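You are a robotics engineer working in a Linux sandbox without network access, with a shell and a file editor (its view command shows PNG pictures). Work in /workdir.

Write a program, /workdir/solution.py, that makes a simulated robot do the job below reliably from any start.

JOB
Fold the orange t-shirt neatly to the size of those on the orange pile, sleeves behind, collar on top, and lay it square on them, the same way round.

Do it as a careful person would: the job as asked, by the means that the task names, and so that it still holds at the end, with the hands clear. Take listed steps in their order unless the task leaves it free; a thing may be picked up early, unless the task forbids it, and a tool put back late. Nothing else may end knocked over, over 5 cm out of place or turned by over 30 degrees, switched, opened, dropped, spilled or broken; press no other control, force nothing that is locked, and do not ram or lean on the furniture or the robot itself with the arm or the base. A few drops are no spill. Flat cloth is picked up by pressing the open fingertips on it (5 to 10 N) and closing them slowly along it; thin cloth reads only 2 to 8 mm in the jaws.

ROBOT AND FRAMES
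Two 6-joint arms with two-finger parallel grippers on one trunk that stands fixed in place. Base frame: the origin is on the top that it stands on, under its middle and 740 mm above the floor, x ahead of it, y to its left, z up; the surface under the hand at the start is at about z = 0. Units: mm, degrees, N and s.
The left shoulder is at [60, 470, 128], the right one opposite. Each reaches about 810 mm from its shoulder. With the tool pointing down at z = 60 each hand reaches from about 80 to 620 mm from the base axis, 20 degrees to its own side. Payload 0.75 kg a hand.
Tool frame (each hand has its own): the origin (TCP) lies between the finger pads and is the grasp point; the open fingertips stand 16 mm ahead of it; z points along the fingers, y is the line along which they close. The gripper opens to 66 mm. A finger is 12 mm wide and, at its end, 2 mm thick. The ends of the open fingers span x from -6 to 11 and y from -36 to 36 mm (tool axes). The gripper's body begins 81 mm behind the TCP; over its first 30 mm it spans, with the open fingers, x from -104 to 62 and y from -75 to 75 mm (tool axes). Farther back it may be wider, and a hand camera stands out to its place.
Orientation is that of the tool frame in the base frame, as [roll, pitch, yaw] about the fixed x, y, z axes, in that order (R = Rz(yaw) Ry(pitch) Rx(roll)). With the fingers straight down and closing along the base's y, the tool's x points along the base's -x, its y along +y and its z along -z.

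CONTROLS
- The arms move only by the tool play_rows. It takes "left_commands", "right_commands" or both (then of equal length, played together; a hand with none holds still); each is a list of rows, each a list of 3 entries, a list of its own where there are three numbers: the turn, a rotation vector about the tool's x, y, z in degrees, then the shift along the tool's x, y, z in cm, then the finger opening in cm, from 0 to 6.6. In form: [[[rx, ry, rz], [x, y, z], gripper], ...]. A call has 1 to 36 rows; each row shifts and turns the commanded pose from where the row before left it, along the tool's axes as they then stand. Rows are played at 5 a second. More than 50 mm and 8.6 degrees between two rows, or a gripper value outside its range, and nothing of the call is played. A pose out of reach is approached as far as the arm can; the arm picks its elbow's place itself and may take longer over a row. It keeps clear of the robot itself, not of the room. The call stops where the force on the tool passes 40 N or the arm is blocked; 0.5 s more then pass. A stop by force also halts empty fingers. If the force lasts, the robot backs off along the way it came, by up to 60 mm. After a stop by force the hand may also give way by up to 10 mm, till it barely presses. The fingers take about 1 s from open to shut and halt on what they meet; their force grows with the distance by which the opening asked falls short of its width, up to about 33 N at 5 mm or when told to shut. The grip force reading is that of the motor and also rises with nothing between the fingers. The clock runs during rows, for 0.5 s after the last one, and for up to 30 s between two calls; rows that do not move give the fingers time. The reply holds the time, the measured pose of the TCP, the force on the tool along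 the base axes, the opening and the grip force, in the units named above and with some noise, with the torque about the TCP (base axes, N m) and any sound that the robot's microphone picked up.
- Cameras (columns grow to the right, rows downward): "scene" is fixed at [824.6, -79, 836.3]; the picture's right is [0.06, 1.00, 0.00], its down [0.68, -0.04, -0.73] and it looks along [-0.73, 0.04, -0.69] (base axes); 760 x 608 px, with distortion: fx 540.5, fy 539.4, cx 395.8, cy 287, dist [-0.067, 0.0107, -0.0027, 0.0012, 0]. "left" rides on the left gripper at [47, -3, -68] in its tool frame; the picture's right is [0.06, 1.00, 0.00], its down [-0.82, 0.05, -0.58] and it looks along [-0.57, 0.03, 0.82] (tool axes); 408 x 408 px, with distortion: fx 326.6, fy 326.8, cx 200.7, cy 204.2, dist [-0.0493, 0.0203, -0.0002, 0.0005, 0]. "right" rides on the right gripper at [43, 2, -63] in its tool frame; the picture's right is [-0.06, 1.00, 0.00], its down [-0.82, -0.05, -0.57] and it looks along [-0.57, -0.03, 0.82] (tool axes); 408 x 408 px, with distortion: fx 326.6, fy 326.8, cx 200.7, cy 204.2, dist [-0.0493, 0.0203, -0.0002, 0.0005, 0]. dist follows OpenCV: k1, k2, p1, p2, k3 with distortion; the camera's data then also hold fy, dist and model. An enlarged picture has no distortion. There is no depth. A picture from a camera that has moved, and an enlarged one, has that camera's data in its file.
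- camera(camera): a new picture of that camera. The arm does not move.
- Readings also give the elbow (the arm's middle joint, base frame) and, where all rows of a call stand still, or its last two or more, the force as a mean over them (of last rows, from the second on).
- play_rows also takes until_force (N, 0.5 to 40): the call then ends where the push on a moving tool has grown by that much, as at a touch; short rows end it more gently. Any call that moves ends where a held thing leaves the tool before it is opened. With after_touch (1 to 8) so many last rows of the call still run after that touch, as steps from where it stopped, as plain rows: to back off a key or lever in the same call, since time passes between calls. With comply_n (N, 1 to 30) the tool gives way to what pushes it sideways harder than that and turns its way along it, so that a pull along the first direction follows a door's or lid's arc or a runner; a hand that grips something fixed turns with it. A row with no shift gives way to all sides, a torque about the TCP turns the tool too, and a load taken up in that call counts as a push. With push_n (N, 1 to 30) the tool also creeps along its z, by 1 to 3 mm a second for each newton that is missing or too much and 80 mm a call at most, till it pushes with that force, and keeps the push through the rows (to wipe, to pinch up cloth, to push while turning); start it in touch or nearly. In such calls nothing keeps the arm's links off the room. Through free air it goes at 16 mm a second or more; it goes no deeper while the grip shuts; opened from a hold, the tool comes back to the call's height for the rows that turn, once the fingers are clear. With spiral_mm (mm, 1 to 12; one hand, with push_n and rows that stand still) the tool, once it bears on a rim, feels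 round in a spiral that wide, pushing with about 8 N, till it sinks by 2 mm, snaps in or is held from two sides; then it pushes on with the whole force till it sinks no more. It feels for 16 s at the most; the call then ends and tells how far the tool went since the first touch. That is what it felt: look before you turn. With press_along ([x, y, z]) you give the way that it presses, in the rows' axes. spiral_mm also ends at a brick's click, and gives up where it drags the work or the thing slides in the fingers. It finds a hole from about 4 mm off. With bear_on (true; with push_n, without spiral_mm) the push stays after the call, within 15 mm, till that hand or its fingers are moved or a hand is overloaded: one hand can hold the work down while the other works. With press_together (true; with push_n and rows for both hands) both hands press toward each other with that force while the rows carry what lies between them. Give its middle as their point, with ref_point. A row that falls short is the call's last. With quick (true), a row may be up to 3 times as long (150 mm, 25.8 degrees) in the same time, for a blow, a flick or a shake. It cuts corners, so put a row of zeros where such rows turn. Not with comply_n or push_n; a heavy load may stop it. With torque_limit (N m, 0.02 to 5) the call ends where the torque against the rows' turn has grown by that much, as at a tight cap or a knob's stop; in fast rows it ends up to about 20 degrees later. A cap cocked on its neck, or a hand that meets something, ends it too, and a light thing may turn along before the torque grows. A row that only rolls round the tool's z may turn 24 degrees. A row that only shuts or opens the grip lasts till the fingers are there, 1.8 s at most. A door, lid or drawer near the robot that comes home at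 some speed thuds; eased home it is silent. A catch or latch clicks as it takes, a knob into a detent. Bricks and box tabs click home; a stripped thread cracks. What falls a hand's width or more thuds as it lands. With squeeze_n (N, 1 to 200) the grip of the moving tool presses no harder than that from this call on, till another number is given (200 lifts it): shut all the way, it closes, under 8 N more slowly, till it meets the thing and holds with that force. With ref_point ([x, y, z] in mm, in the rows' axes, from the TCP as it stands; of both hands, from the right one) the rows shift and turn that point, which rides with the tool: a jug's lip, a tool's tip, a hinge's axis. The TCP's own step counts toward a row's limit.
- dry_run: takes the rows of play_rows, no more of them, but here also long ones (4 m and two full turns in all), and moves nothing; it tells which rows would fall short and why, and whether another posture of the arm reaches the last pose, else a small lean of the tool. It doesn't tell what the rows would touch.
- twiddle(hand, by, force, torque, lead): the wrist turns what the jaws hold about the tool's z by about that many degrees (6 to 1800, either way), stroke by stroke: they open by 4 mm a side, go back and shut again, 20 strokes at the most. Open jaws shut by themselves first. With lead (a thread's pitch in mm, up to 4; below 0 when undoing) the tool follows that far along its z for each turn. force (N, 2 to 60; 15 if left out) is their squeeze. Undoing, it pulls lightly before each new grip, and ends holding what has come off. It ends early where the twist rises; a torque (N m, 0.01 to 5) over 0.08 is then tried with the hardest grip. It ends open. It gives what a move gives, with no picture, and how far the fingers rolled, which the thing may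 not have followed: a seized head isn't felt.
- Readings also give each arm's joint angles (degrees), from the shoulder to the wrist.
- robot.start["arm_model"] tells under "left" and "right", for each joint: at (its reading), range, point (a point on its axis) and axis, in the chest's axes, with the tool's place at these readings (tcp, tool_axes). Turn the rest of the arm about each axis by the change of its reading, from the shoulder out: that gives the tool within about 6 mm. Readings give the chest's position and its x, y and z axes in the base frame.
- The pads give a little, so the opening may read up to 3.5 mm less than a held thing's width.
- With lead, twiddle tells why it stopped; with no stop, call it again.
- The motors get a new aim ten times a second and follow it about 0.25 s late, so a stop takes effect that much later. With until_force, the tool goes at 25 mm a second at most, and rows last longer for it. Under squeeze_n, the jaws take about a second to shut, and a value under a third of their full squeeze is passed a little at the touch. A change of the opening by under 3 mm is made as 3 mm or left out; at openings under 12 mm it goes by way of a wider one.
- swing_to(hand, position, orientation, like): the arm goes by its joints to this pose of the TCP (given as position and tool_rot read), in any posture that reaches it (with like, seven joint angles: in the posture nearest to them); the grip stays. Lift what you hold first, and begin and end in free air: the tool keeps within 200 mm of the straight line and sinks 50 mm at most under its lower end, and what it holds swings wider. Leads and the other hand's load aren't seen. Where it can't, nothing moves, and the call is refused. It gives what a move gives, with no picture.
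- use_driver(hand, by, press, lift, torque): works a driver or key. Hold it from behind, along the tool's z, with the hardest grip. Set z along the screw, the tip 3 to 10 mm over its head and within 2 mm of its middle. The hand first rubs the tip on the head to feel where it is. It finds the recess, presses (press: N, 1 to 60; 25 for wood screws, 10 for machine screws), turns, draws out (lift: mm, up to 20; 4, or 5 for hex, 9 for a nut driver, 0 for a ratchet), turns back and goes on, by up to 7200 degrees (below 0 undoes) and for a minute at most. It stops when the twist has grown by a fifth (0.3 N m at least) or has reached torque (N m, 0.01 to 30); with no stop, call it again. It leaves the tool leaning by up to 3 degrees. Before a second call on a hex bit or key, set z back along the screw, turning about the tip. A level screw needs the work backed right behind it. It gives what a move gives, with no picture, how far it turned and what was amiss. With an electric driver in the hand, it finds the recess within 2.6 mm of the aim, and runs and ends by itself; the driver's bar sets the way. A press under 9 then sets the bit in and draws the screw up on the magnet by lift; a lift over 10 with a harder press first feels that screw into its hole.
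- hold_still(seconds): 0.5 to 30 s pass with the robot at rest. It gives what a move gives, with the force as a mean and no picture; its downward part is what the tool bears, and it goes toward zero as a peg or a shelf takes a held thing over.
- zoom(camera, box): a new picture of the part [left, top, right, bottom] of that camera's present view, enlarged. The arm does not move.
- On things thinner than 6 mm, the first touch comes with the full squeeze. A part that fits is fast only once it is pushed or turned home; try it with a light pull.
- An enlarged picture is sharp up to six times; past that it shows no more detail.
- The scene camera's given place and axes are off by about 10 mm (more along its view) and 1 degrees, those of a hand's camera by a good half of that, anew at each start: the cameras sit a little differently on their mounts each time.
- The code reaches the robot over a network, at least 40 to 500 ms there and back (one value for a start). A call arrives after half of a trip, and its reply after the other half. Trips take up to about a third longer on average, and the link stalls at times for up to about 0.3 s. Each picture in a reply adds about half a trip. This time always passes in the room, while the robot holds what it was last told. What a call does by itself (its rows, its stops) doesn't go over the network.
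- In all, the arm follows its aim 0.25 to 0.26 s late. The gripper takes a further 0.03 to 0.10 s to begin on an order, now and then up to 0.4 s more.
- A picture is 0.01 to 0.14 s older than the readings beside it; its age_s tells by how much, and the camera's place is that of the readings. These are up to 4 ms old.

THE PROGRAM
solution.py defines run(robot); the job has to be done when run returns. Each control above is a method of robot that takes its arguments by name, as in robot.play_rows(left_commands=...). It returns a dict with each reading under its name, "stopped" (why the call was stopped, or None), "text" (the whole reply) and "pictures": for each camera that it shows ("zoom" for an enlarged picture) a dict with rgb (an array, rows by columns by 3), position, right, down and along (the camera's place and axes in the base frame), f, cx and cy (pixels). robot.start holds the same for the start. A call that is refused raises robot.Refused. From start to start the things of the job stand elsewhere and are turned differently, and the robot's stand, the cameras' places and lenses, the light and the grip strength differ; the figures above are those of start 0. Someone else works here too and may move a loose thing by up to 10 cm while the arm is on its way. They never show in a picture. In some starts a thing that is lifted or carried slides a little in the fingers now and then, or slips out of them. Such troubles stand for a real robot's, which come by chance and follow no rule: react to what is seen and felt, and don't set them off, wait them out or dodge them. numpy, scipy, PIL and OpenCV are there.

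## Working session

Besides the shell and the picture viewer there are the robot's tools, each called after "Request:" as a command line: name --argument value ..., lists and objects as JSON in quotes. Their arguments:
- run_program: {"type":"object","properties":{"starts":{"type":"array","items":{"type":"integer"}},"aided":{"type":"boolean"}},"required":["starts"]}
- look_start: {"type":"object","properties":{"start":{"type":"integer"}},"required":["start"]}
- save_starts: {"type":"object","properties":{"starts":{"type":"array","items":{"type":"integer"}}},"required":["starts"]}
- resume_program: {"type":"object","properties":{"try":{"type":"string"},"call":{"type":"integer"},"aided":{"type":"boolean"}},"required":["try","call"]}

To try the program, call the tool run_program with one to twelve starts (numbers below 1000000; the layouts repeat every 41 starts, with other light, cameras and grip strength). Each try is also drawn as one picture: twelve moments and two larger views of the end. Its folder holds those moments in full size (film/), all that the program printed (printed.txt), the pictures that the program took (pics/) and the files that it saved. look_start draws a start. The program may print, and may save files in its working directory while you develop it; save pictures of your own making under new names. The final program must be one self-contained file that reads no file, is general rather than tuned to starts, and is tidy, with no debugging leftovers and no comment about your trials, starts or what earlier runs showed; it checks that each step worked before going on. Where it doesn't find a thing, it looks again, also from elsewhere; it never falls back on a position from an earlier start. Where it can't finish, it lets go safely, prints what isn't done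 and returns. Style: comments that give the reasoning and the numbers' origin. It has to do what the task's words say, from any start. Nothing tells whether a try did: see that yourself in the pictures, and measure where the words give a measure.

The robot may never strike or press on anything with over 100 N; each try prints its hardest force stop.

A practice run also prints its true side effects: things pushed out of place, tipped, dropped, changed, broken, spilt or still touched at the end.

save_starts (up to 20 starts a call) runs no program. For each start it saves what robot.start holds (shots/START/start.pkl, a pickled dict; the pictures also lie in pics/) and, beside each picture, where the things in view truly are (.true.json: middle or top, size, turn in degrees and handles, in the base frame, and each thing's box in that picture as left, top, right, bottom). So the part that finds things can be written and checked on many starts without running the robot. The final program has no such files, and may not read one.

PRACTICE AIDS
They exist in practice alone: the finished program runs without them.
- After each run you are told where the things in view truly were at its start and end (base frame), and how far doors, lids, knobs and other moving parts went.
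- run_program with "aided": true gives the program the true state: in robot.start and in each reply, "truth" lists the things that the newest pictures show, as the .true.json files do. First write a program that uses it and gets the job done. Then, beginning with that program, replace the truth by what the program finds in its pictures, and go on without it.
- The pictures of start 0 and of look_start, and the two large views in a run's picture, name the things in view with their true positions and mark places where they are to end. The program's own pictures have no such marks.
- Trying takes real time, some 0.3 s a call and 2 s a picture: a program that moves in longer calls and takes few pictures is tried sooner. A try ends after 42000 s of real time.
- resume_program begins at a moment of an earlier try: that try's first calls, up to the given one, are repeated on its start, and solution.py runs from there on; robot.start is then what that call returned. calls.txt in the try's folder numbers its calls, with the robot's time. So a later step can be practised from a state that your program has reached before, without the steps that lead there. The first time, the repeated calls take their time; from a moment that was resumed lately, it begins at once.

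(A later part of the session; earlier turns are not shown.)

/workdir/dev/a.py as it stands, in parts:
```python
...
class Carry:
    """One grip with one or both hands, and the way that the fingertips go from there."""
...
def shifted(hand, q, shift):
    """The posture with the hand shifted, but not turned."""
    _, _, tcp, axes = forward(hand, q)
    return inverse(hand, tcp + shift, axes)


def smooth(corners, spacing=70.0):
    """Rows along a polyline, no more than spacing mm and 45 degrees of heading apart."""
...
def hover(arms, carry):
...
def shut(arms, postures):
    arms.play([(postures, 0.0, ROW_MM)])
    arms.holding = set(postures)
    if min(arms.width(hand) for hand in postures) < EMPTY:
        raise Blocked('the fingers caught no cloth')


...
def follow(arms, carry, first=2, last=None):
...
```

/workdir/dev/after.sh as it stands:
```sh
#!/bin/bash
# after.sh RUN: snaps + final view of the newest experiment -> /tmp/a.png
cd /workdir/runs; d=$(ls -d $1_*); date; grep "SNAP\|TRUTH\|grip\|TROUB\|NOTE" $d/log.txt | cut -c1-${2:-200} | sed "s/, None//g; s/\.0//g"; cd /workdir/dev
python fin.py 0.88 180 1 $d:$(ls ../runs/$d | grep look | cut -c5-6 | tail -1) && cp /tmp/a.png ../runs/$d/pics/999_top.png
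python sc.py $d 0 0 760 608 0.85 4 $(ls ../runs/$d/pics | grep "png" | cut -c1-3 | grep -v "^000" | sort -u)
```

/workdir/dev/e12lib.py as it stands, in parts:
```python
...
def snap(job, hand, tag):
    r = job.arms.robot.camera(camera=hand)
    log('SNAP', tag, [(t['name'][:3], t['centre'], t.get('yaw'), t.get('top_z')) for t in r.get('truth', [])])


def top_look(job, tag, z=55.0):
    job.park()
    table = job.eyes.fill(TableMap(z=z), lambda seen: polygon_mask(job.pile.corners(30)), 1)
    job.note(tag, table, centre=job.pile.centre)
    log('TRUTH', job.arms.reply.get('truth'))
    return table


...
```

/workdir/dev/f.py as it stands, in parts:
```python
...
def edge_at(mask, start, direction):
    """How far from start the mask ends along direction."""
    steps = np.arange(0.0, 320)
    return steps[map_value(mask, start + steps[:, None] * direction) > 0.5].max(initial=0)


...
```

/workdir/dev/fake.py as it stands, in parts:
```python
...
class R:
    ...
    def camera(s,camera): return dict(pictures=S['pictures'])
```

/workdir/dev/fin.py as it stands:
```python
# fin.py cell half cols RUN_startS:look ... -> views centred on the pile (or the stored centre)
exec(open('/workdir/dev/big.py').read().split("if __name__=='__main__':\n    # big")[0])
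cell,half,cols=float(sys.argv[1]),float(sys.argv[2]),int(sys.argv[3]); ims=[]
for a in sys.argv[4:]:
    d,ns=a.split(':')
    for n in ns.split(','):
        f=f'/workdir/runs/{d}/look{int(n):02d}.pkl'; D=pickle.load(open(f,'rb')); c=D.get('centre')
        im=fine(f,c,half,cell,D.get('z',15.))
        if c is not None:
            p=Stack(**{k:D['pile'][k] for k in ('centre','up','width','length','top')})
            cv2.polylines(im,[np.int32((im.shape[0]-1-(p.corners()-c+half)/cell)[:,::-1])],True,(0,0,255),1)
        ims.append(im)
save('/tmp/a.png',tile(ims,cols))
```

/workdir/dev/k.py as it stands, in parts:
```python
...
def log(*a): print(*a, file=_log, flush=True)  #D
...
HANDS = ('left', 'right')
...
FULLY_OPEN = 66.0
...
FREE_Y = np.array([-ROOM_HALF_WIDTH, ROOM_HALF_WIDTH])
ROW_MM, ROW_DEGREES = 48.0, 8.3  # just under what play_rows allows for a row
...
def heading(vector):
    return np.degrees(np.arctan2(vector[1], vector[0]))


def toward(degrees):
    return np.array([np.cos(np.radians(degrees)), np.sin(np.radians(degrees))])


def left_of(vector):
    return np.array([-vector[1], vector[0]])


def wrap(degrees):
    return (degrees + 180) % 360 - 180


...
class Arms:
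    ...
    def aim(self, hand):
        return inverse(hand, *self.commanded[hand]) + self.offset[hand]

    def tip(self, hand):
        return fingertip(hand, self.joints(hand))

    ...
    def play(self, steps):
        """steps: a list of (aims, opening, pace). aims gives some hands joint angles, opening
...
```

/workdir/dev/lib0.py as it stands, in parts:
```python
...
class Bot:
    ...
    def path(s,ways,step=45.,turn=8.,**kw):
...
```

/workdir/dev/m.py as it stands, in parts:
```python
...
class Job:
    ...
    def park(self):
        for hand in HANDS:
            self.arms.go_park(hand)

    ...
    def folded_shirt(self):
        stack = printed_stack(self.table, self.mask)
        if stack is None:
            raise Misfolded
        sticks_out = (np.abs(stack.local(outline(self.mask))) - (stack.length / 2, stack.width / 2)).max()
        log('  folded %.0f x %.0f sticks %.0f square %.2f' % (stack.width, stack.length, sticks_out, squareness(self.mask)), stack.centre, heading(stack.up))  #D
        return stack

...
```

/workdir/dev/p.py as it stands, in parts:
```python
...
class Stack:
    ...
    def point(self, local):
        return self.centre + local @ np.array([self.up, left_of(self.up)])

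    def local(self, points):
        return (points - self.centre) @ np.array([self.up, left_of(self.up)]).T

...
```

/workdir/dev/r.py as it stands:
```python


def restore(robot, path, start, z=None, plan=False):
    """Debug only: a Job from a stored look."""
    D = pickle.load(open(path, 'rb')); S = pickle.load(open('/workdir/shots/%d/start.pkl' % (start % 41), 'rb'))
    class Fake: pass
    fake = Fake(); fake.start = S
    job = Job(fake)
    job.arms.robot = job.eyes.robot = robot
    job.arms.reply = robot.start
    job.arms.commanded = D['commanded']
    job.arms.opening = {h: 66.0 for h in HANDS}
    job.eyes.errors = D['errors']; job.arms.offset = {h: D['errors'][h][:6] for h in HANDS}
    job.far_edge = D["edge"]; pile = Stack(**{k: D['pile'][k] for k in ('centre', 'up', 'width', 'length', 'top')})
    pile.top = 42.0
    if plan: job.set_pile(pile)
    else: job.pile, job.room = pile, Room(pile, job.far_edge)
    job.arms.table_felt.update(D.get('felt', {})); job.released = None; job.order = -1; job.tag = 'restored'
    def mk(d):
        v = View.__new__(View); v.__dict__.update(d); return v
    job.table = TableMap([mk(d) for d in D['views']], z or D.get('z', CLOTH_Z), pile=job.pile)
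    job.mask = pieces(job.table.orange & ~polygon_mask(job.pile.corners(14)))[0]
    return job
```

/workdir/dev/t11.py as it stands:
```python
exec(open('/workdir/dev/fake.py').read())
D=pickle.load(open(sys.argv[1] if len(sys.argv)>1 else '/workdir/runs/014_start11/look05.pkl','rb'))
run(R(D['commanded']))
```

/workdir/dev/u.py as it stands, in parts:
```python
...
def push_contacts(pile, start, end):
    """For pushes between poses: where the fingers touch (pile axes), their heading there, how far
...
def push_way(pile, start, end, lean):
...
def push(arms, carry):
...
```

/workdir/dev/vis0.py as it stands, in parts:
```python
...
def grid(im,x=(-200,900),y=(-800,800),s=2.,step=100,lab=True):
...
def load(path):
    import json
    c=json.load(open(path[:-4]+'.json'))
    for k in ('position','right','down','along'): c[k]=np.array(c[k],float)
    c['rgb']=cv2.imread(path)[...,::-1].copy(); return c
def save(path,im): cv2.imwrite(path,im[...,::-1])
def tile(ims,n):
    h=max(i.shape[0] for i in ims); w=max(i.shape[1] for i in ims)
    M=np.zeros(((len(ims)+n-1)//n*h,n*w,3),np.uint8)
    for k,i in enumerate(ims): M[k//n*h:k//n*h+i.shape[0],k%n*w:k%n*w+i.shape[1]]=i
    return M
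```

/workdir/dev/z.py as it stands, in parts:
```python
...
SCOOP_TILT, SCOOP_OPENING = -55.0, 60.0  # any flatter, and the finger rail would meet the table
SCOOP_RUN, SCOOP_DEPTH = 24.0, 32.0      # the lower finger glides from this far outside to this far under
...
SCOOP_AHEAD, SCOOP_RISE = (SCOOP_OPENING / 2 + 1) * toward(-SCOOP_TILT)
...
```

View /workdir/runs/028_start11/film.png

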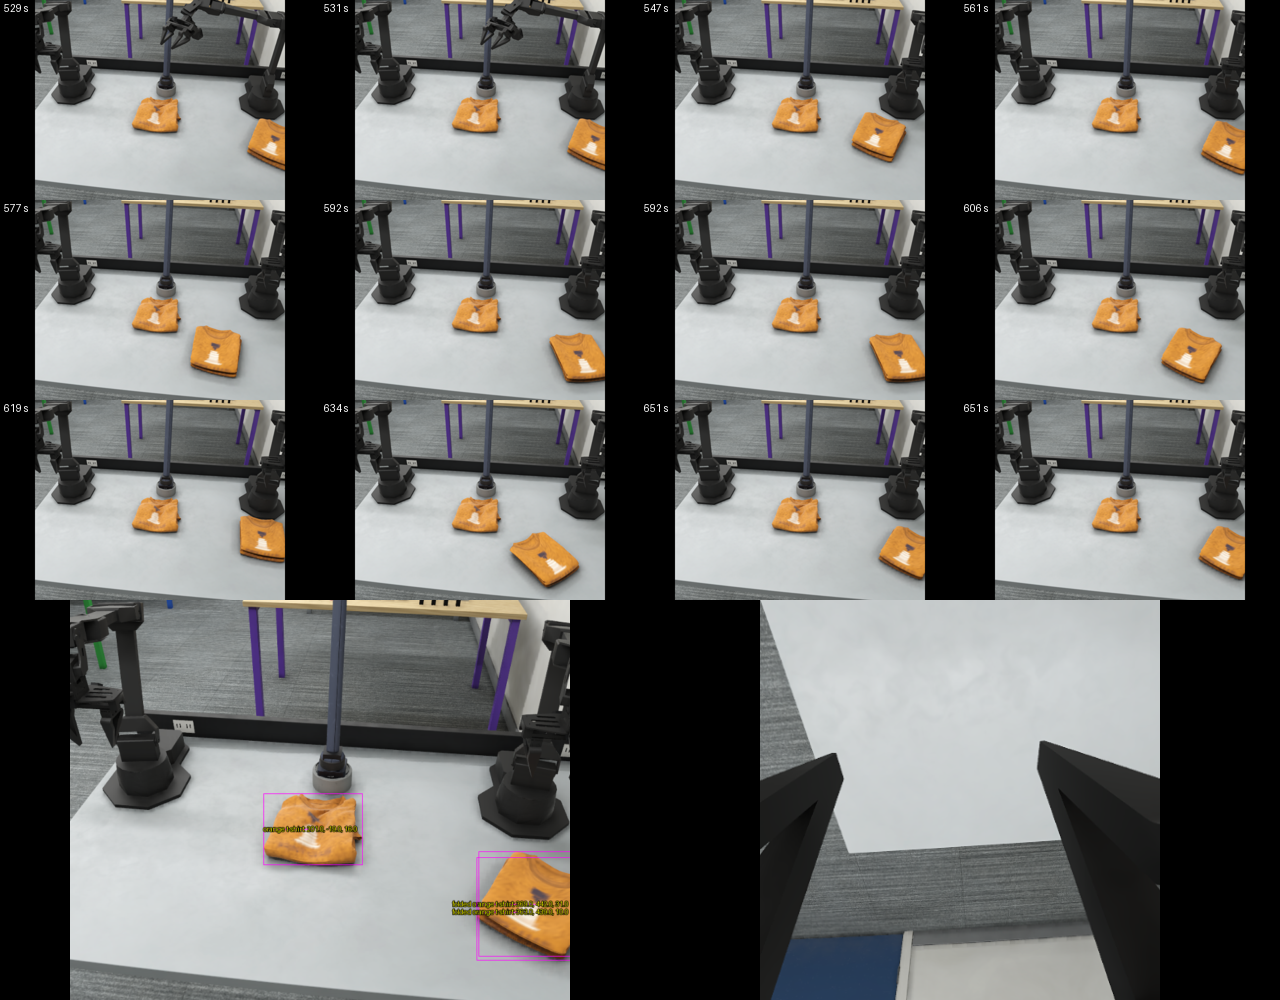

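```bash
cd /workdir/dev
cat > w.py <<'EOF'


def scoop2(arms, carry):
    """Slides the lower fingers under the shirt's edges and shuts the jaws on all its layers."""
    hands = list(carry.paths)
    start = {hand: carry.ways[hand][0, :3] for hand in hands}

    def go(wanted, pace):
        aims = {hand: shifted(hand, carry.paths[hand][1], wanted[hand] - start[hand]) for hand in hands}
        arms.play([(aims, None, pace)])
        return aims

    hover(arms, carry)
    go({hand: start[hand] + [0, 0, 22] for hand in hands}, 30)
    go({hand: start[hand] + np.clip(start[hand] + [0, 0, 22] - arms.tip(hand), -10, 10) - [0, 0, 2] for hand in hands}, 10)
    for hand in hands:
        arms.table_felt[hand] = arms.tip(hand)[2] - start[hand][2]
    log('felt', arms.table_felt)  #D
    lag = {hand: np.array([0, 0, 2.0]) for hand in hands}
    for part in np.linspace(0, 1, 6):
        wanted = {hand: start[hand] + part * (carry.ways[hand][1, :3] - start[hand]) + [0, 0, arms.table_felt[hand] + 2]
                  for hand in hands}
        aims = go({hand: wanted[hand] + lag[hand] for hand in hands}, 8)
        log('glide', [wanted[hand] - arms.tip(hand) for hand in hands])  #D
        for hand in hands:
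            lag[hand] += np.array([0.5, 0.5, 0.8]) * np.clip(wanted[hand] - arms.tip(hand), -8, 8)
    shut(arms, aims)


def withdraw(arms, outs, opening=30.0):
    here = {hand: arms.aim(hand) for hand in outs}
    arms.holding = set()
    arms.play([(here, opening, ROW_MM)])
    arms.play([({hand: shifted(hand, here[hand], [*(d * outs[hand]), z]) for hand in outs}, None, 20) for d, z in ((55, 8), (70, 70))])


def side_carry(stack, pile, mask, from_fold=62.0, depth=32.0, grip_in=30.0):
    along = from_fold - stack.length / 2
    hang = stack.length - from_fold
    spine = stack.point(np.array([along, 0.0]))
    a0 = heading(stack.up); a1 = a0 + wrap(heading(pile.up) - a0)
    collar = pile.centre + pile.up * stack.length / 2
    top = pile.top
    poses = [[*spine, 70, a0], [*(spine + 20 * stack.up), 140, a0], [*(spine + 40 * stack.up), top + hang + 25, a0]]
    poses += [[*(collar - d * hang * pile.up), top + h * hang + 12, a1] for d, h in ((0.1, 1.1), (0.15, 0.92), (0.45, 0.75), (0.72, 0.52), (0.9, 0.28))]
    poses += [[*(collar - hang * pile.up), top + 24, a1]]
    poses = np.array(poses)
    poses = np.vstack([poses[:2], smooth(poses[2:4], 80), poses[4:]])
    ways = {}
    for side in (1, -1):
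        out = side * left_of(stack.up)
        hand = 'left' if out[1] > 0 else 'right'
        reach = edge_at(mask, spine, out)
        rows = [[*(spine + (reach + step - SCOOP_AHEAD) * out), SCOOP_RISE, heading(out) - 90, 0, SCOOP_TILT] for step in (SCOOP_RUN, -depth)]
        half = reach - depth - SCOOP_AHEAD
        for n, (x, y, z, a) in enumerate(poses):
            h = half if n < 1 else stack.width / 2 - grip_in
            rows.append([*(np.array([x, y]) + side * h * toward(a + 90)), z, rows[0][3] + a - a0, 0, SCOOP_TILT])
        ways[hand] = np.array(rows)
    return Carry(ways, SCOOP_OPENING, 22.0, (0,))
EOF
cat > e19.py <<'EOF'


def true_pile(job):
    r = job.arms.robot.camera(camera='scene')
    t = sorted([t for t in r.get('truth', []) if 'folded' in t['name']], key=lambda t: -t['centre'][2])
    return [np.array([*x['centre'][:2], x['yaw'] + 90.0]) for x in t]


def run(robot):
    job = restore(robot, '/workdir/runs/014_start11/look05.pkl', 11, 15.0)
    arms, pile = job.arms, job.pile
    stack = job.folded_shirt()
    pile.width, pile.length = 189.0, 229.0
    FREE_Y[1] = 700
    home = np.array([*pile.centre, heading(pile.up)])
    goal = np.array([305.0, 300, 170])
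    log(push_contacts(pile, home, goal))
    push(arms, Carry({'left': push_way(pile, home, goal, 20)}, FULLY_OPEN, 20.0, (0,)))
    job.park()
    t = true_pile(job)
    now = t[0] if t else goal
    log('NOTE true', t)
    pile.centre, pile.up = now[:2], toward(now[2])
    stack.length = 228.0
    carry = side_carry(stack, pile, job.mask)
    for h in HANDS: log(np.c_[carry.ways[h], carry.paths[h][1:]], carry.strain)
    scoop2(arms, carry)
    log('grip', [stack.local(arms.tip(h)[:2]) for h in HANDS])
    n = len(carry.paths['left'])
    snap(job, 'scene', 'shut')
    for i, j in zip([3, 5, 6, n - 5, n - 4, n - 2], [5, 6, n - 5, n - 4, n - 2, n]):
        follow(arms, carry, i, j)
        snap(job, 'scene', i)
    withdraw(arms, {h: toward(carry.ways[h][-1, 3] + 90) for h in HANDS})
    snap(job, 'scene', 'free')
    top_look(job, 'final')
EOF
./build.sh k.py v.py c.py y.py p.py s.py a.py g.py f.py z.py u.py w.py m.py r.py e12lib.py e19.py; rm -f /tmp/log.txt; OMP_NUM_THREADS=1 python t11.py; grep -v "play\|glide" /tmp/log.txt | cut -c1-200 | head -50
```

```text
2241 ../solution.py
  folded 186 x 228 sticks 14 square 0.86 [186.  -18.9] 179.82961544509746
(array([  34.3, -101.5]), np.float64(-270.0), np.float64(14.193666626741788), np.float64(80.21863604781953))
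NOTE true []
[[ 238.3   83.1   25.4   -0.2    0.   -55.   -49.2   12.9  136.5 -114.1   36.    55.4]
 [ 238.1   27.1   25.4   -0.2    0.   -55.   -55.8   18.1  126.9 -115.8   30.9   50.9]
 [ 238.1   27.1   70.    -0.2    0.   -55.   -55.8   11.   125.5 -101.6   28.2   34.6]
 [ 218.2   44.   140.    -0.2    0.   -55.   -57.1   -2.3  126.   -77.9   27.2    6.9]
 [ 198.2   44.1  233.    -0.2    0.   -55.   -60.5  -11.8  116.8  -47.5   33.4  -29.5]
 [ 202.5  111.2  233.7   -2.1    0.   -55.   -50.2  -21.4  125.2  -53.    43.2  -18.7]
 [ 206.9  178.3  234.4   -4.1    0.   -55.   -35.5  -29.2  130.9  -55.8   57.7   -8.6]
 [ 211.3  245.3  235.2   -6.1    0.   -55.   -16.   -33.5  133.5  -56.2   76.2    2.7]
 [ 215.7  312.2  235.9   -8.     0.   -55.     5.2  -32.6  132.8  -53.1   94.8   16. ]
 [ 220.   379.   236.6  -10.     0.   -55.    23.1  -27.   129.   -46.4  108.6   30.2]
 [ 228.2  377.6  206.7  -10.     0.   -55.    22.   -23.9  132.5  -45.5  103.1   34.4]
 [ 277.2  368.9  178.5  -10.     0.   -55.    16.1  -12.9  128.9  -47.5   94.2   36. ]
 [ 321.4  361.1  140.3  -10.     0.   -55.    12.4   -1.5  125.   -49.3   86.8   39.4]
 [ 350.8  356.   100.5  -10.     0.   -55.    10.4    7.8  122.2  -50.9   81.4   43.5]
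 [ 367.2  353.1   66.   -10.     0.   -55.     9.5   14.8  120.5  -52.3   77.5   47.2]] 0.09688970043120149
[[ 237.7 -120.3   25.4 -180.2    0.   -55.    43.9    9.6  142.4  111.7   39.3  -57.8]
 [ 237.8  -64.3   25.4 -180.2    0.   -55.    51.9   14.5  133.6  115.9   34.1  -54.5]
 [ 237.8  -64.3   70.  -180.2    0.   -55.    51.9    6.6  132.2  102.    31.   -38.1]
 [ 217.8  -82.1  140.  -180.2    0.   -55.    52.9   -7.9  132.4   78.2   30.2   -9.8]
 [ 197.8  -82.   233.  -180.2    0.   -55.    53.2  -15.9  120.8   54.4   43.2   20.1]
 [ 197.8  -14.8  233.7 -182.1    0.   -55.    64.3   -7.7  112.3   41.8   29.3   38. ]
 [ 197.9   52.5  234.4 -184.1    0.   -55.    69.7    3.2   99.5   30.6   26.6   52.7]
 [ 198.   119.8  235.2 -186.1    0.   -55.    73.6   14.9   83.5   18.1   28.2   68. ]
 [ 198.   187.3  235.9 -188.     0.   -55.    76.5   28.6   62.1    7.9   34.7   80.3]
 [ 198.1  254.8  236.6 -190.     0.   -55.    78.7   43.4   40.4    2.1   34.2   87.7]
 [ 206.3  253.4  206.7 -190.     0.   -55.    77.8   42.9   47.     4.1   28.2   85.4]
 [ 255.3  244.7  178.5 -190.     0.   -55.    74.7   48.7   37.4   -1.1   38.8   87.8]
 [ 299.5  236.9  140.3 -190.     0.   -55.    68.4   51.9   38.5   16.2   36.2   70. ]
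 [ 328.9  231.7  100.5 -190.     0.   -55.    65.5   55.4   39.5   22.2   33.    62.7]
 [ 345.3  228.9   66.  -190.     0.   -55.    63.9   58.7   39.7   26.6   30.5   57.2]] 0.09688970043120149
felt {'left': np.float64(-2.000000000000025), 'right': np.float64(-2.000000000000149)}
grip [array([-52. , -46.2]), array([-52. ,  45.2])]
SNAP shut []
SNAP 3 []
SNAP 5 []
SNAP 6 []
SNAP 11 []
SNAP 12 []
SNAP 14 []
SNAP free []
LOOK 1 final 1 t 53.4 []
TRUTH None
```

```bash
cd /workdir/dev; sed -i 's/h = half if n < 1 else stack.width \/ 2 - grip_in/h = half + (0 if n < 1 else 5)/; s/depth=32.0/depth=26.0/' w.py; ./build.sh k.py v.py c.py y.py p.py s.py a.py g.py f.py z.py u.py w.py m.py r.py e12lib.py e19.py; rm -f /tmp/log.txt; OMP_NUM_THREADS=1 python t11.py
```

```text
2241 ../solution.py
```

Request:
resume_program --try "014_start11" --call 255 --aided true

```text
start 11: the program ran to its end; ended at 595 s after 40 calls; force stops 0; side effects: club pile was pushed out of place; picture: runs/029_start11/film.png
truly, at the start (base frame, mm): orange t-shirt middle [423.0, -30.0, 28.0], its own corners (two of the hem, then the upper outer ends) [[484.0, -54.0, 2.0], [464.0, 36.0, 2.0], [437.0, 66.0, 1.0], [459.0, -116.0, 1.0]], the middle of its top edge [326.0, 0.0, 2.0], 21% lying open; folded orange t-shirt middle [316.0, 475.0, 31.0], turned 63.0 degrees; folded orange t-shirt middle [323.0, 476.0, 10.0], turned 61.0 degrees
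truly, at the end (base frame, mm): orange t-shirt middle [301.0, 284.0, 62.0], its own corners (two of the hem, then the upper outer ends) [[238.0, 235.0, 51.0], [251.0, 316.0, 49.0], [313.0, 382.0, 48.0], [271.0, 225.0, 70.0]], the middle of its top edge [193.0, 314.0, 43.0], 27% lying open
```

```bash
cd /workdir/dev; ./after.sh 029 200 >/tmp/o.txt; cat /tmp/o.txt; cat sc.py; ls ../runs/029_start11/pics | grep png; grep play ../runs/029_start11/log.txt | tail -22 | cut -c1-220
```

```text
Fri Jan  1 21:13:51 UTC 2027
NOTE true [array([278., 310., 173.]), array([280., 322., 170.])]
grip [array([-51.7, -51.4]), array([-52.2,  50.7])]
SNAP shut [('ora', [202, -20, 19], 52), ('fol', [278, 310, 31], 83), ('fol', [280, 322, 10], 80)]
SNAP 3 [('ora', [199, -23, 103], 155), ('fol', [278, 310, 31], 83), ('fol', [280, 322, 10], 80)]
SNAP 5 [('ora', [181, -22, 195], 247), ('fol', [278, 310, 31], 83), ('fol', [280, 322, 10], 80)]
SNAP 6 [('ora', [165, 323, 205], 257), ('fol', [278, 310, 31], 83), ('fol', [280, 322, 10], 80)]
SNAP 11 [('ora', [173, 324, 172], 230), ('fol', [278, 310, 31], 83), ('fol', [280, 322, 10], 80)]
SNAP 12 [('ora', [266, 307, 111], 161), ('fol', [278, 310, 31], 83), ('fol', [280, 322, 10], 80)]
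SNAP 14 [('ora', [299, 302, 61], 100), ('fol', [278, 310, 31], 83), ('fol', [280, 322, 10], 80)]
SNAP free [('ora', [301, 284, 62], 98), ('fol', [280, 295, 31], 76), ('fol', [283, 304, 10], 75)]
TRUTH [{'name': 'orange t-shirt', 'centre': [301, 284, 62], 'corners': [[194, 213, 35], [360, 171, 58], [394, 360, 67], [218, 394, 53]], 'top_z': 98, 'own_corners': [[2
import sys,glob,cv2,numpy as np
sys.path.insert(0,'/workdir/dev')
from vis0 import tile,save
# sc.py RUN_startS l t r b scale cols nums...
d=sys.argv[1]; l,t,r,b=map(int,sys.argv[2:6]); s=float(sys.argv[6]); cols=int(sys.argv[7]); ims=[]
fs=[f for n in sys.argv[8:] for f in glob.glob(f'/workdir/runs/{d}/pics/{int(n):03d}_*.png')] or sorted(glob.glob(f'/workdir/runs/{d}/pics/*scene.png'))
for f in fs:
    im=cv2.imread(f)[:,:,::-1]
    if 'scene' in f: im=im[t:b,l:r]
    im=cv2.resize(im,None,fx=s,fy=s,interpolation=cv2.INTER_CUBIC).copy(); cv2.putText(im,f.split('/')[-1][:-4],(3,14),0,.5,(255,0,0),1); ims.append(im)
save('/tmp/a.png',tile(ims,cols))
310_scene.png
322_scene.png
324_scene.png
326_scene.png
328_scene.png
330_scene.png
332_scene.png
334_scene.png
337_scene.png
342_left.png
999_top.png
  play t=553.7 rows 15 sim 3.7 real 2 l tip [239.2  82.3 117.2] err [ 0.9 -0.9  6.8] F [0.7 0.5 2.8] w 60.0/0
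  play t=555.1 rows 3 sim 1.4 real 1 l tip [240.4  81.1  52.8] err [ 2.1 -1.9  5.3] F [0.  0.3 2.3] w 60.0/0 r tip [ 241.4 -119.6   51.9] err [3.6 0.7 4.3] F [-0.5  0.9  1.2] w 60.0/0
  play t=556.5 rows 4 sim 1.4 real 1 l tip [239.2  82.7  29.4] err [ 3.  -2.3 11. ] F [-2.   6.5 11.8] w 59.2/0 r tip [ 239.7 -120.4   28.4] err [5.6 0.6 9.2] F [ -2.7 -12.3  15.8] w 59.2/0
  play t=557.8 rows 3 sim 1.3 real 1 l tip [237.6  85.3  29.2] err [-0.7  2.1 -4. ] F [-0.1  0.8 -4.2] w 60.0/0 r tip [ 236.6 -122.1   29.8] err [-1.1 -1.8 -2.5] F [ 0.  -0.7 -5.5] w 60.0/0
  play t=558.8 rows 2 sim 1.0 real 1 l tip [238.   73.8  35.4] err [-0.6  1.7  0.4] F [-1.3  3.1  0.5] w 60.0/0 r tip [ 238.7 -111.4   35.8] err [ 0.5 -2.   2.8] F [-3.  -2.7  2.2] w 60.0/0
  play t=559.9 rows 2 sim 1.1 real 3 l tip [238.1  63.2  34.5] err [-0.6  1.4  2.7] F [-1.9  3.5  2.8] w 60.0/0 r tip [ 238.4 -101.7   31.6] err [ 0.7 -2.8  2.9] F [-2.2 -3.6  2.5] w 60.0/0
  play t=560.9 rows 2 sim 1.0 real 7 l tip [237.9  54.   31.9] err [-0.8  2.3  2.6] F [-2.1  4.1  2.4] w 60.0/0 r tip [238.3 -90.7  30.4] err [ 0.8 -2.5  2.6] F [-1.9 -4.4  1.2] w 60.0/0
  play t=561.9 rows 2 sim 1.0 real 10 l tip [238.4  43.2  31.4] err [-0.4  1.8  2.6] F [-1.6  4.4  2.5] w 60.0/0 r tip [238.6 -81.   30. ] err [ 1.3 -2.9  2.3] F [-1.6 -3.4  1.5] w 60.0/0
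  play t=563.0 rows 2 sim 1.1 real 13 l tip [238.   33.7  31.7] err [-0.7  2.4  2.9] F [-1.9  4.7  1.2] w 60.0/0 r tip [238.  -70.7  30.7] err [ 1.2 -2.9  2.6] F [-1.9 -3.1  2.3] w 60.0/0
  play t=565.0 rows 1 sim 2.0 real 34 l tip [237.9  32.3  31. ] err [-0.9  1.1  2.1] F [-3.1  3.1  2.1] w 7.8/32 r tip [238.  -69.8  30.5] err [ 1.1 -2.1  2.4] F [-1.8 -2.2  1.6] w 6.1/33
  play t=567.1 rows 6 sim 2.1 real 35 l tip [216.   40.6 131.9] err [-2.2  2.3 -7.9] F [ 0.8 -0.4 -4.4] w 7.8/32 r tip [218.7 -78.2 134.1] err [ 0.8 -3.  -5.8] F [ 0.9  1.  -4.1] w 6.1/33
  play t=569.0 rows 5 sim 1.9 real 29 l tip [197.4  41.3 224.5] err [-0.8  2.8 -8.3] F [ 1.5 -0.9 -4.5] w 7.8/32 r tip [198.8 -77.8 225.6] err [ 0.9 -2.6 -7.1] F [ 2.2  0.7 -3.3] w 6.1/33
  play t=573.8 rows 20 sim 4.8 real 83 l tip [184.1 376.4 236.4] err [-4.3 -2.1 -0.4] F [-2.9 -2.5 -2. ] w 7.8/32 r tip [175.8 263.9 231.9] err [ 1.2 -2.  -4.3] F [ -2.2 -13.9  -3.8] w 6.1/33
  play t=575.0 rows 2 sim 1.2 real 24 l tip [193.8 376.9 209.1] err [-2.7 -0.8  2.3] F [ 0.2 -0.9  2. ] w 7.8/31 r tip [180.9 265.6 196.2] err [ -1.9   0.7 -10.1] F [ 1.6 10.1  1.1] w 6.1/32
  play t=577.1 rows 6 sim 2.1 real 34 l tip [285.1 365.2 141.1] err [-5.4 -0.7  0.5] F [-4.3 -0.2 -0.2] w 7.8/32 r tip [278.  252.4 143.4] err [ 1.3 -1.   3.2] F [0.5 0.9 3. ] w 6.1/34
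  play t=579.0 rows 5 sim 1.9 real 36 l tip [332.2 357.9  67.9] err [-4.3 -2.4  1.6] F [-4.3 -0.3  2.3] w 7.8/31 r tip [321.9 246.2  65.6] err [-0.8 -1.6 -0.2] F [-6.  -8.8  3. ] w 6.1/33
  play t=581.7 rows 1 sim 2.7 real 60 l tip [333.3 357.9  66.9] err [-3.3 -2.4  0.6] F [-1.9  0.   0.5] w 29.9/0 r tip [321.9 247.3  66.4] err [-0.8 -0.5  0.5] F [-0.3  0.9  0.4] w 29.9/0
  play t=583.9 rows 8 sim 2.2 real 43 l tip [342.1 425.2 131.2] err [-2.9 -4.6 -5.3] F [-0.4  0.4 -3. ] w 29.9/0 r tip [314.1 180.4 122.7] err [ -0.1   2.  -13.1] F [ 5.   7.9 -3.3] w 29.9/0
  play t=586.3 rows 8 sim 2.4 real 2 l tip [298.5 420.4 264.9] err [-1.2  0.8 -5.1] F [ 0.1  0.2 -2.3] w 65.8/0
  play t=589.9 rows 15 sim 3.6 real 3 r tip [ 302.6 -419.1  269.9] err [ 2.6  0.5 -0.3] F [3.5 1.2 2.1] w 66.1/0
  play t=593.8 rows 15 sim 3.9 real 3 l tip [310. 282. 482.] err [-2.5  4.9  0.8] F [-3.6  1.1 -7.1] w 65.8/0
  play t=594.6 rows 1 sim 0.8 real 1 l tip [309.6 282.1 483. ] err [-3.   5.   1.8] F [-5.3  1.7 -7.8] w 65.8/0
```

```bash
cd /workdir/dev; python sc.py 029_start11 300 180 760 500 1.0 3 310 322 324 326 328 330 332 334 337 342 999
```

```text
(no output)
```

View /tmp/a.png

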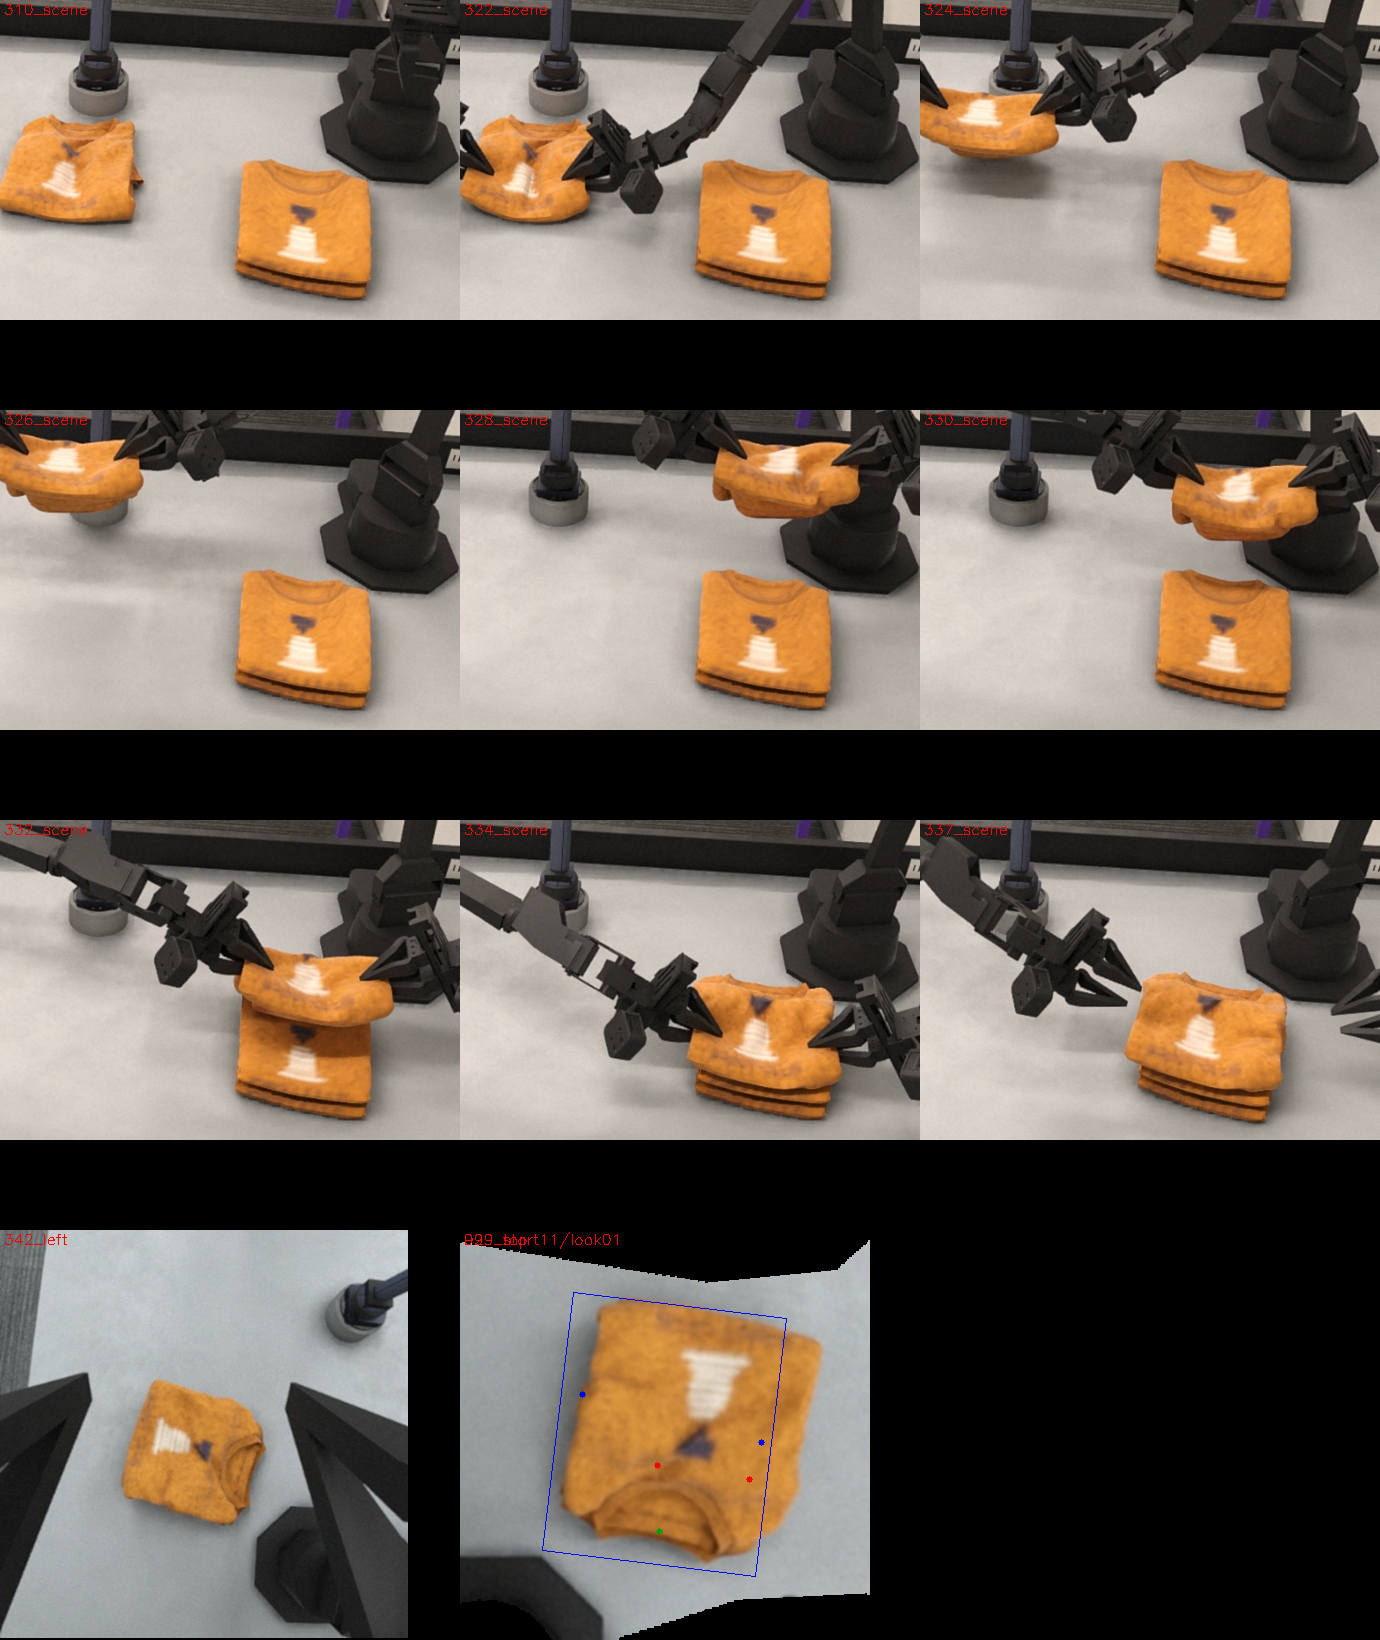

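```bash
cd /workdir/dev
cat > /tmp/sheet.py <<'EOF'
import sys,cv2,numpy as np,glob
sys.path.insert(0,'/workdir/dev')
from vis0 import tile,save
ims=[]
for s in map(int,sys.argv[1:]):
    f=sorted(glob.glob(f'/workdir/shots/{s}/pics/*scene.png'))[0]
    im=cv2.resize(cv2.imread(f)[:,:,::-1],None,fx=.4,fy=.4,interpolation=cv2.INTER_AREA).copy(); cv2.putText(im,str(s),(3,18),0,.7,(255,0,0),2); ims.append(im)
save('/tmp/a.png',tile(ims,5))
EOF
python /tmp/sheet.py 1 2 4 5 8 9 10 11 14 16 17 20 22 23 24 28 30 31 32 37 6 26 27 34 35
```

```text
(no output)
```

View /tmp/a.png

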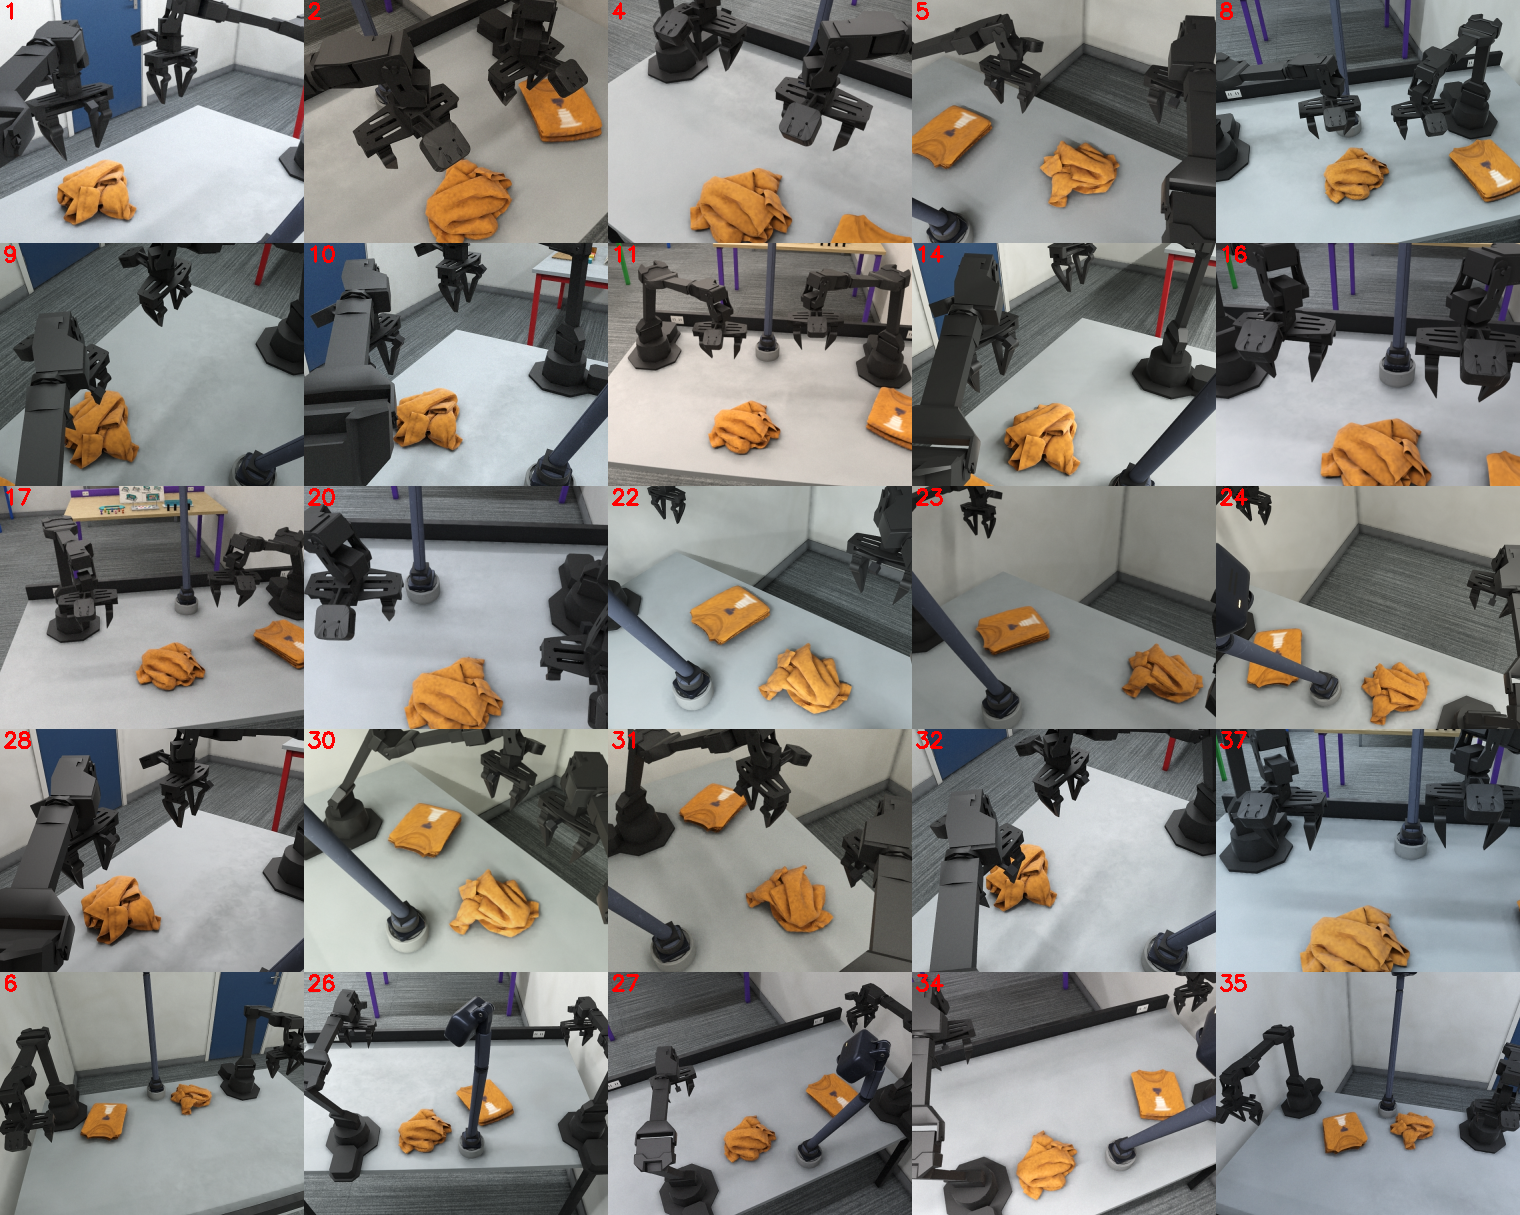

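```bash
cd /workdir/dev; cat d.py; ls -d ../runs/008* ../runs/018* ../runs/020* | tr '\n' ' '; ls ../runs/018_start8 ../runs/008_start11; cat vis0.py | head -40
```

```text
# offline helpers
import sys,os
os.chdir('/tmp')
exec(''.join(open('/workdir/dev/'+f).read() for f in os.environ.get('MODS','k.py v.py c.py y.py p.py s.py a.py g.py f.py z.py').split()))
sys.path.insert(0,'/workdir/dev')
from vis0 import tile,save
def mkview(d):
    v=View.__new__(View); v.__dict__.update(d); return v
def show(im):
    "map image -> picture with +x up, +y left"
    im=np.asarray(im)
    if im.dtype==bool: im=im*255
    im=np.clip(im,0,255).astype(np.uint8)
    if im.ndim==2: im=np.dstack([im]*3)
    return np.ascontiguousarray(im[::-1,::-1])
def px(p):
    p=np.asarray(p,float); return np.stack([GRID.shape[1]-1-(p[...,1]-MAP_Y[0])/CELL,GRID.shape[0]-1-(p[...,0]-MAP_X[0])/CELL],-1)
def ipx(p): return tuple(int(round(v)) for v in px(p))
../runs/008_start0 ../runs/008_start1 ../runs/008_start11 ../runs/008_start14 ../runs/008_start2 ../runs/008_start22 ../runs/008_start23 ../runs/008_start24 ../runs/008_start30 ../runs/008_start33 ../runs/008_start5 ../runs/008_start8 ../runs/018_start10 ../runs/018_start14 ../runs/018_start15 ../runs/018_start16 ../runs/018_start20 ../runs/018_start23 ../runs/018_start24 ../runs/018_start26 ../runs/018_start28 ../runs/018_start29 ../runs/018_start31 ../runs/018_start5 ../runs/020_start0 ../runs/020_start1 ../runs/020_start11 ../runs/020_start12 ../runs/020_start14 ../runs/020_start17 ../runs/020_start20 ../runs/020_start27 ../runs/020_start35 ../runs/020_start5 ../runs/020_start8 ../runs/020_start9 ../runs/008_start11:
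calls.txt
film
film.png
log.txt
pics
printed.txt
solution.py
views.pkl
import numpy as np, cv2
def project(c,P):
    P=np.asarray(P,float); d=P-c['position']
    z=d@c['along']; x=d@c['right']/z; y=d@c['down']/z
    r2=x*x+y*y; ok=(z>1)&(r2<1.5)
    if 'dist' in c:
        k1,k2,p1,p2,k3=c['dist']; k=1+k1*r2+k2*r2*r2
        x,y=x*k+2*p1*x*y+p2*(r2+2*x*x),y*k+p1*(r2+2*y*y)+2*p2*x*y
    return np.stack([np.where(ok,c['f']*x+c['cx'],-1e4),np.where(ok,c.get('fy',c['f'])*y+c['cy'],-1e4)],-1)
def top(c,z=0,x=(-200,900),y=(-800,800),s=2.):
    X,Y=np.meshgrid(np.arange(x[1],x[0],-s),np.arange(y[1],y[0],-s),indexing='ij')
    uv=project(c,np.stack([X,Y,np.full_like(X,z)],-1)).astype(np.float32)
    return cv2.remap(c['rgb'],uv[...,0],uv[...,1],cv2.INTER_LINEAR)
def grid(im,x=(-200,900),y=(-800,800),s=2.,step=100,lab=True):
    im=im.copy(); o=im.copy()
    for v in range(int(np.ceil(x[0]/step))*step,int(x[1])+1,step):
        r=int((x[1]-v)/s); cv2.line(o,(0,r),(im.shape[1],r),(0,0,255),1)
    for v in range(int(np.ceil(y[0]/step))*step,int(y[1])+1,step):
        r=int((y[1]-v)/s); cv2.line(o,(r,0),(r,im.shape[0]),(0,0,255),1)
    im=cv2.addWeighted(im,.75,o,.25,0)
    if lab:
        for v in range(int(np.ceil(x[0]/step))*step,int(x[1])+1,step): cv2.putText(im,str(v),(0,int((x[1]-v)/s)),0,.35,(255,0,0),1)
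        for v in range(int(np.ceil(y[0]/step))*step,int(y[1])+1,step): cv2.putText(im,str(v),(int((y[1]-v)/s),10),0,.35,(255,0,0),1)
    return im
def load(path):
    import json
    c=json.load(open(path[:-4]+'.json'))
    for k in ('position','right','down','along'): c[k]=np.array(c[k],float)
    c['rgb']=cv2.imread(path)[...,::-1].copy(); return c
def save(path,im): cv2.imwrite(path,im[...,::-1])
def tile(ims,n):
    h=max(i.shape[0] for i in ims); w=max(i.shape[1] for i in ims)
    M=np.zeros(((len(ims)+n-1)//n*h,n*w,3),np.uint8)
    for k,i in enumerate(ims): M[k//n*h:k//n*h+i.shape[0],k%n*w:k%n*w+i.shape[1]]=i
    return Mls: cannot access '../runs/018_start8': No such file or directory
```

```bash
cd /workdir/dev; ls ../runs/018_start20; cat > /tmp/wall.py <<'EOF'
import glob,sys,cv2,numpy as np,os
sys.path.insert(0,'/workdir/dev')
from vis0 import *
ims=[]
X=(-300,800); Y=(-1000,1000)
for d in sys.argv[1:]:
    acc=0;W=0
    for f in sorted(glob.glob(f'/workdir/runs/{d}/pics/*.png'))[:14]:
        if not os.path.exists(f[:-4]+'.json'): continue
        c=load(f)
        if 'scene' in f: continue
        im=top(c,0,X,Y,4.).astype(float); c2=dict(c); m=np.zeros_like(c['rgb']); m[:110]=1; m[:,115:295]=1; c2['rgb']=m; w=top(c2,0,X,Y,4.)[...,0].astype(float)
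        xx,yy=np.meshgrid(np.arange(X[1],X[0],-4.),np.arange(Y[1],Y[0],-4.),indexing='ij')
        r=np.sqrt((xx-c['position'][0])**2+(yy-c['position'][1])**2+c['position'][2]**2); w*=(c['position'][2]/r)**8
        acc=acc+im*w[...,None]; W=W+w
    im=grid((acc/np.maximum(W,1e-12)[...,None]).astype(np.uint8),X,Y,4.,200); cv2.putText(im,d,(200,270),0,.6,(255,0,0),2); ims.append(im)
save('/tmp/a.png',tile(ims,3))
EOF
python /tmp/wall.py 018_start{10,14,15,16,20,23,24,26,28,29,31,5} 020_start{11,9,0}
```

```text
calls.txt
film
film.png
layout.pkl
log.txt
pics
printed.txt
solution.py
views.pkl
```

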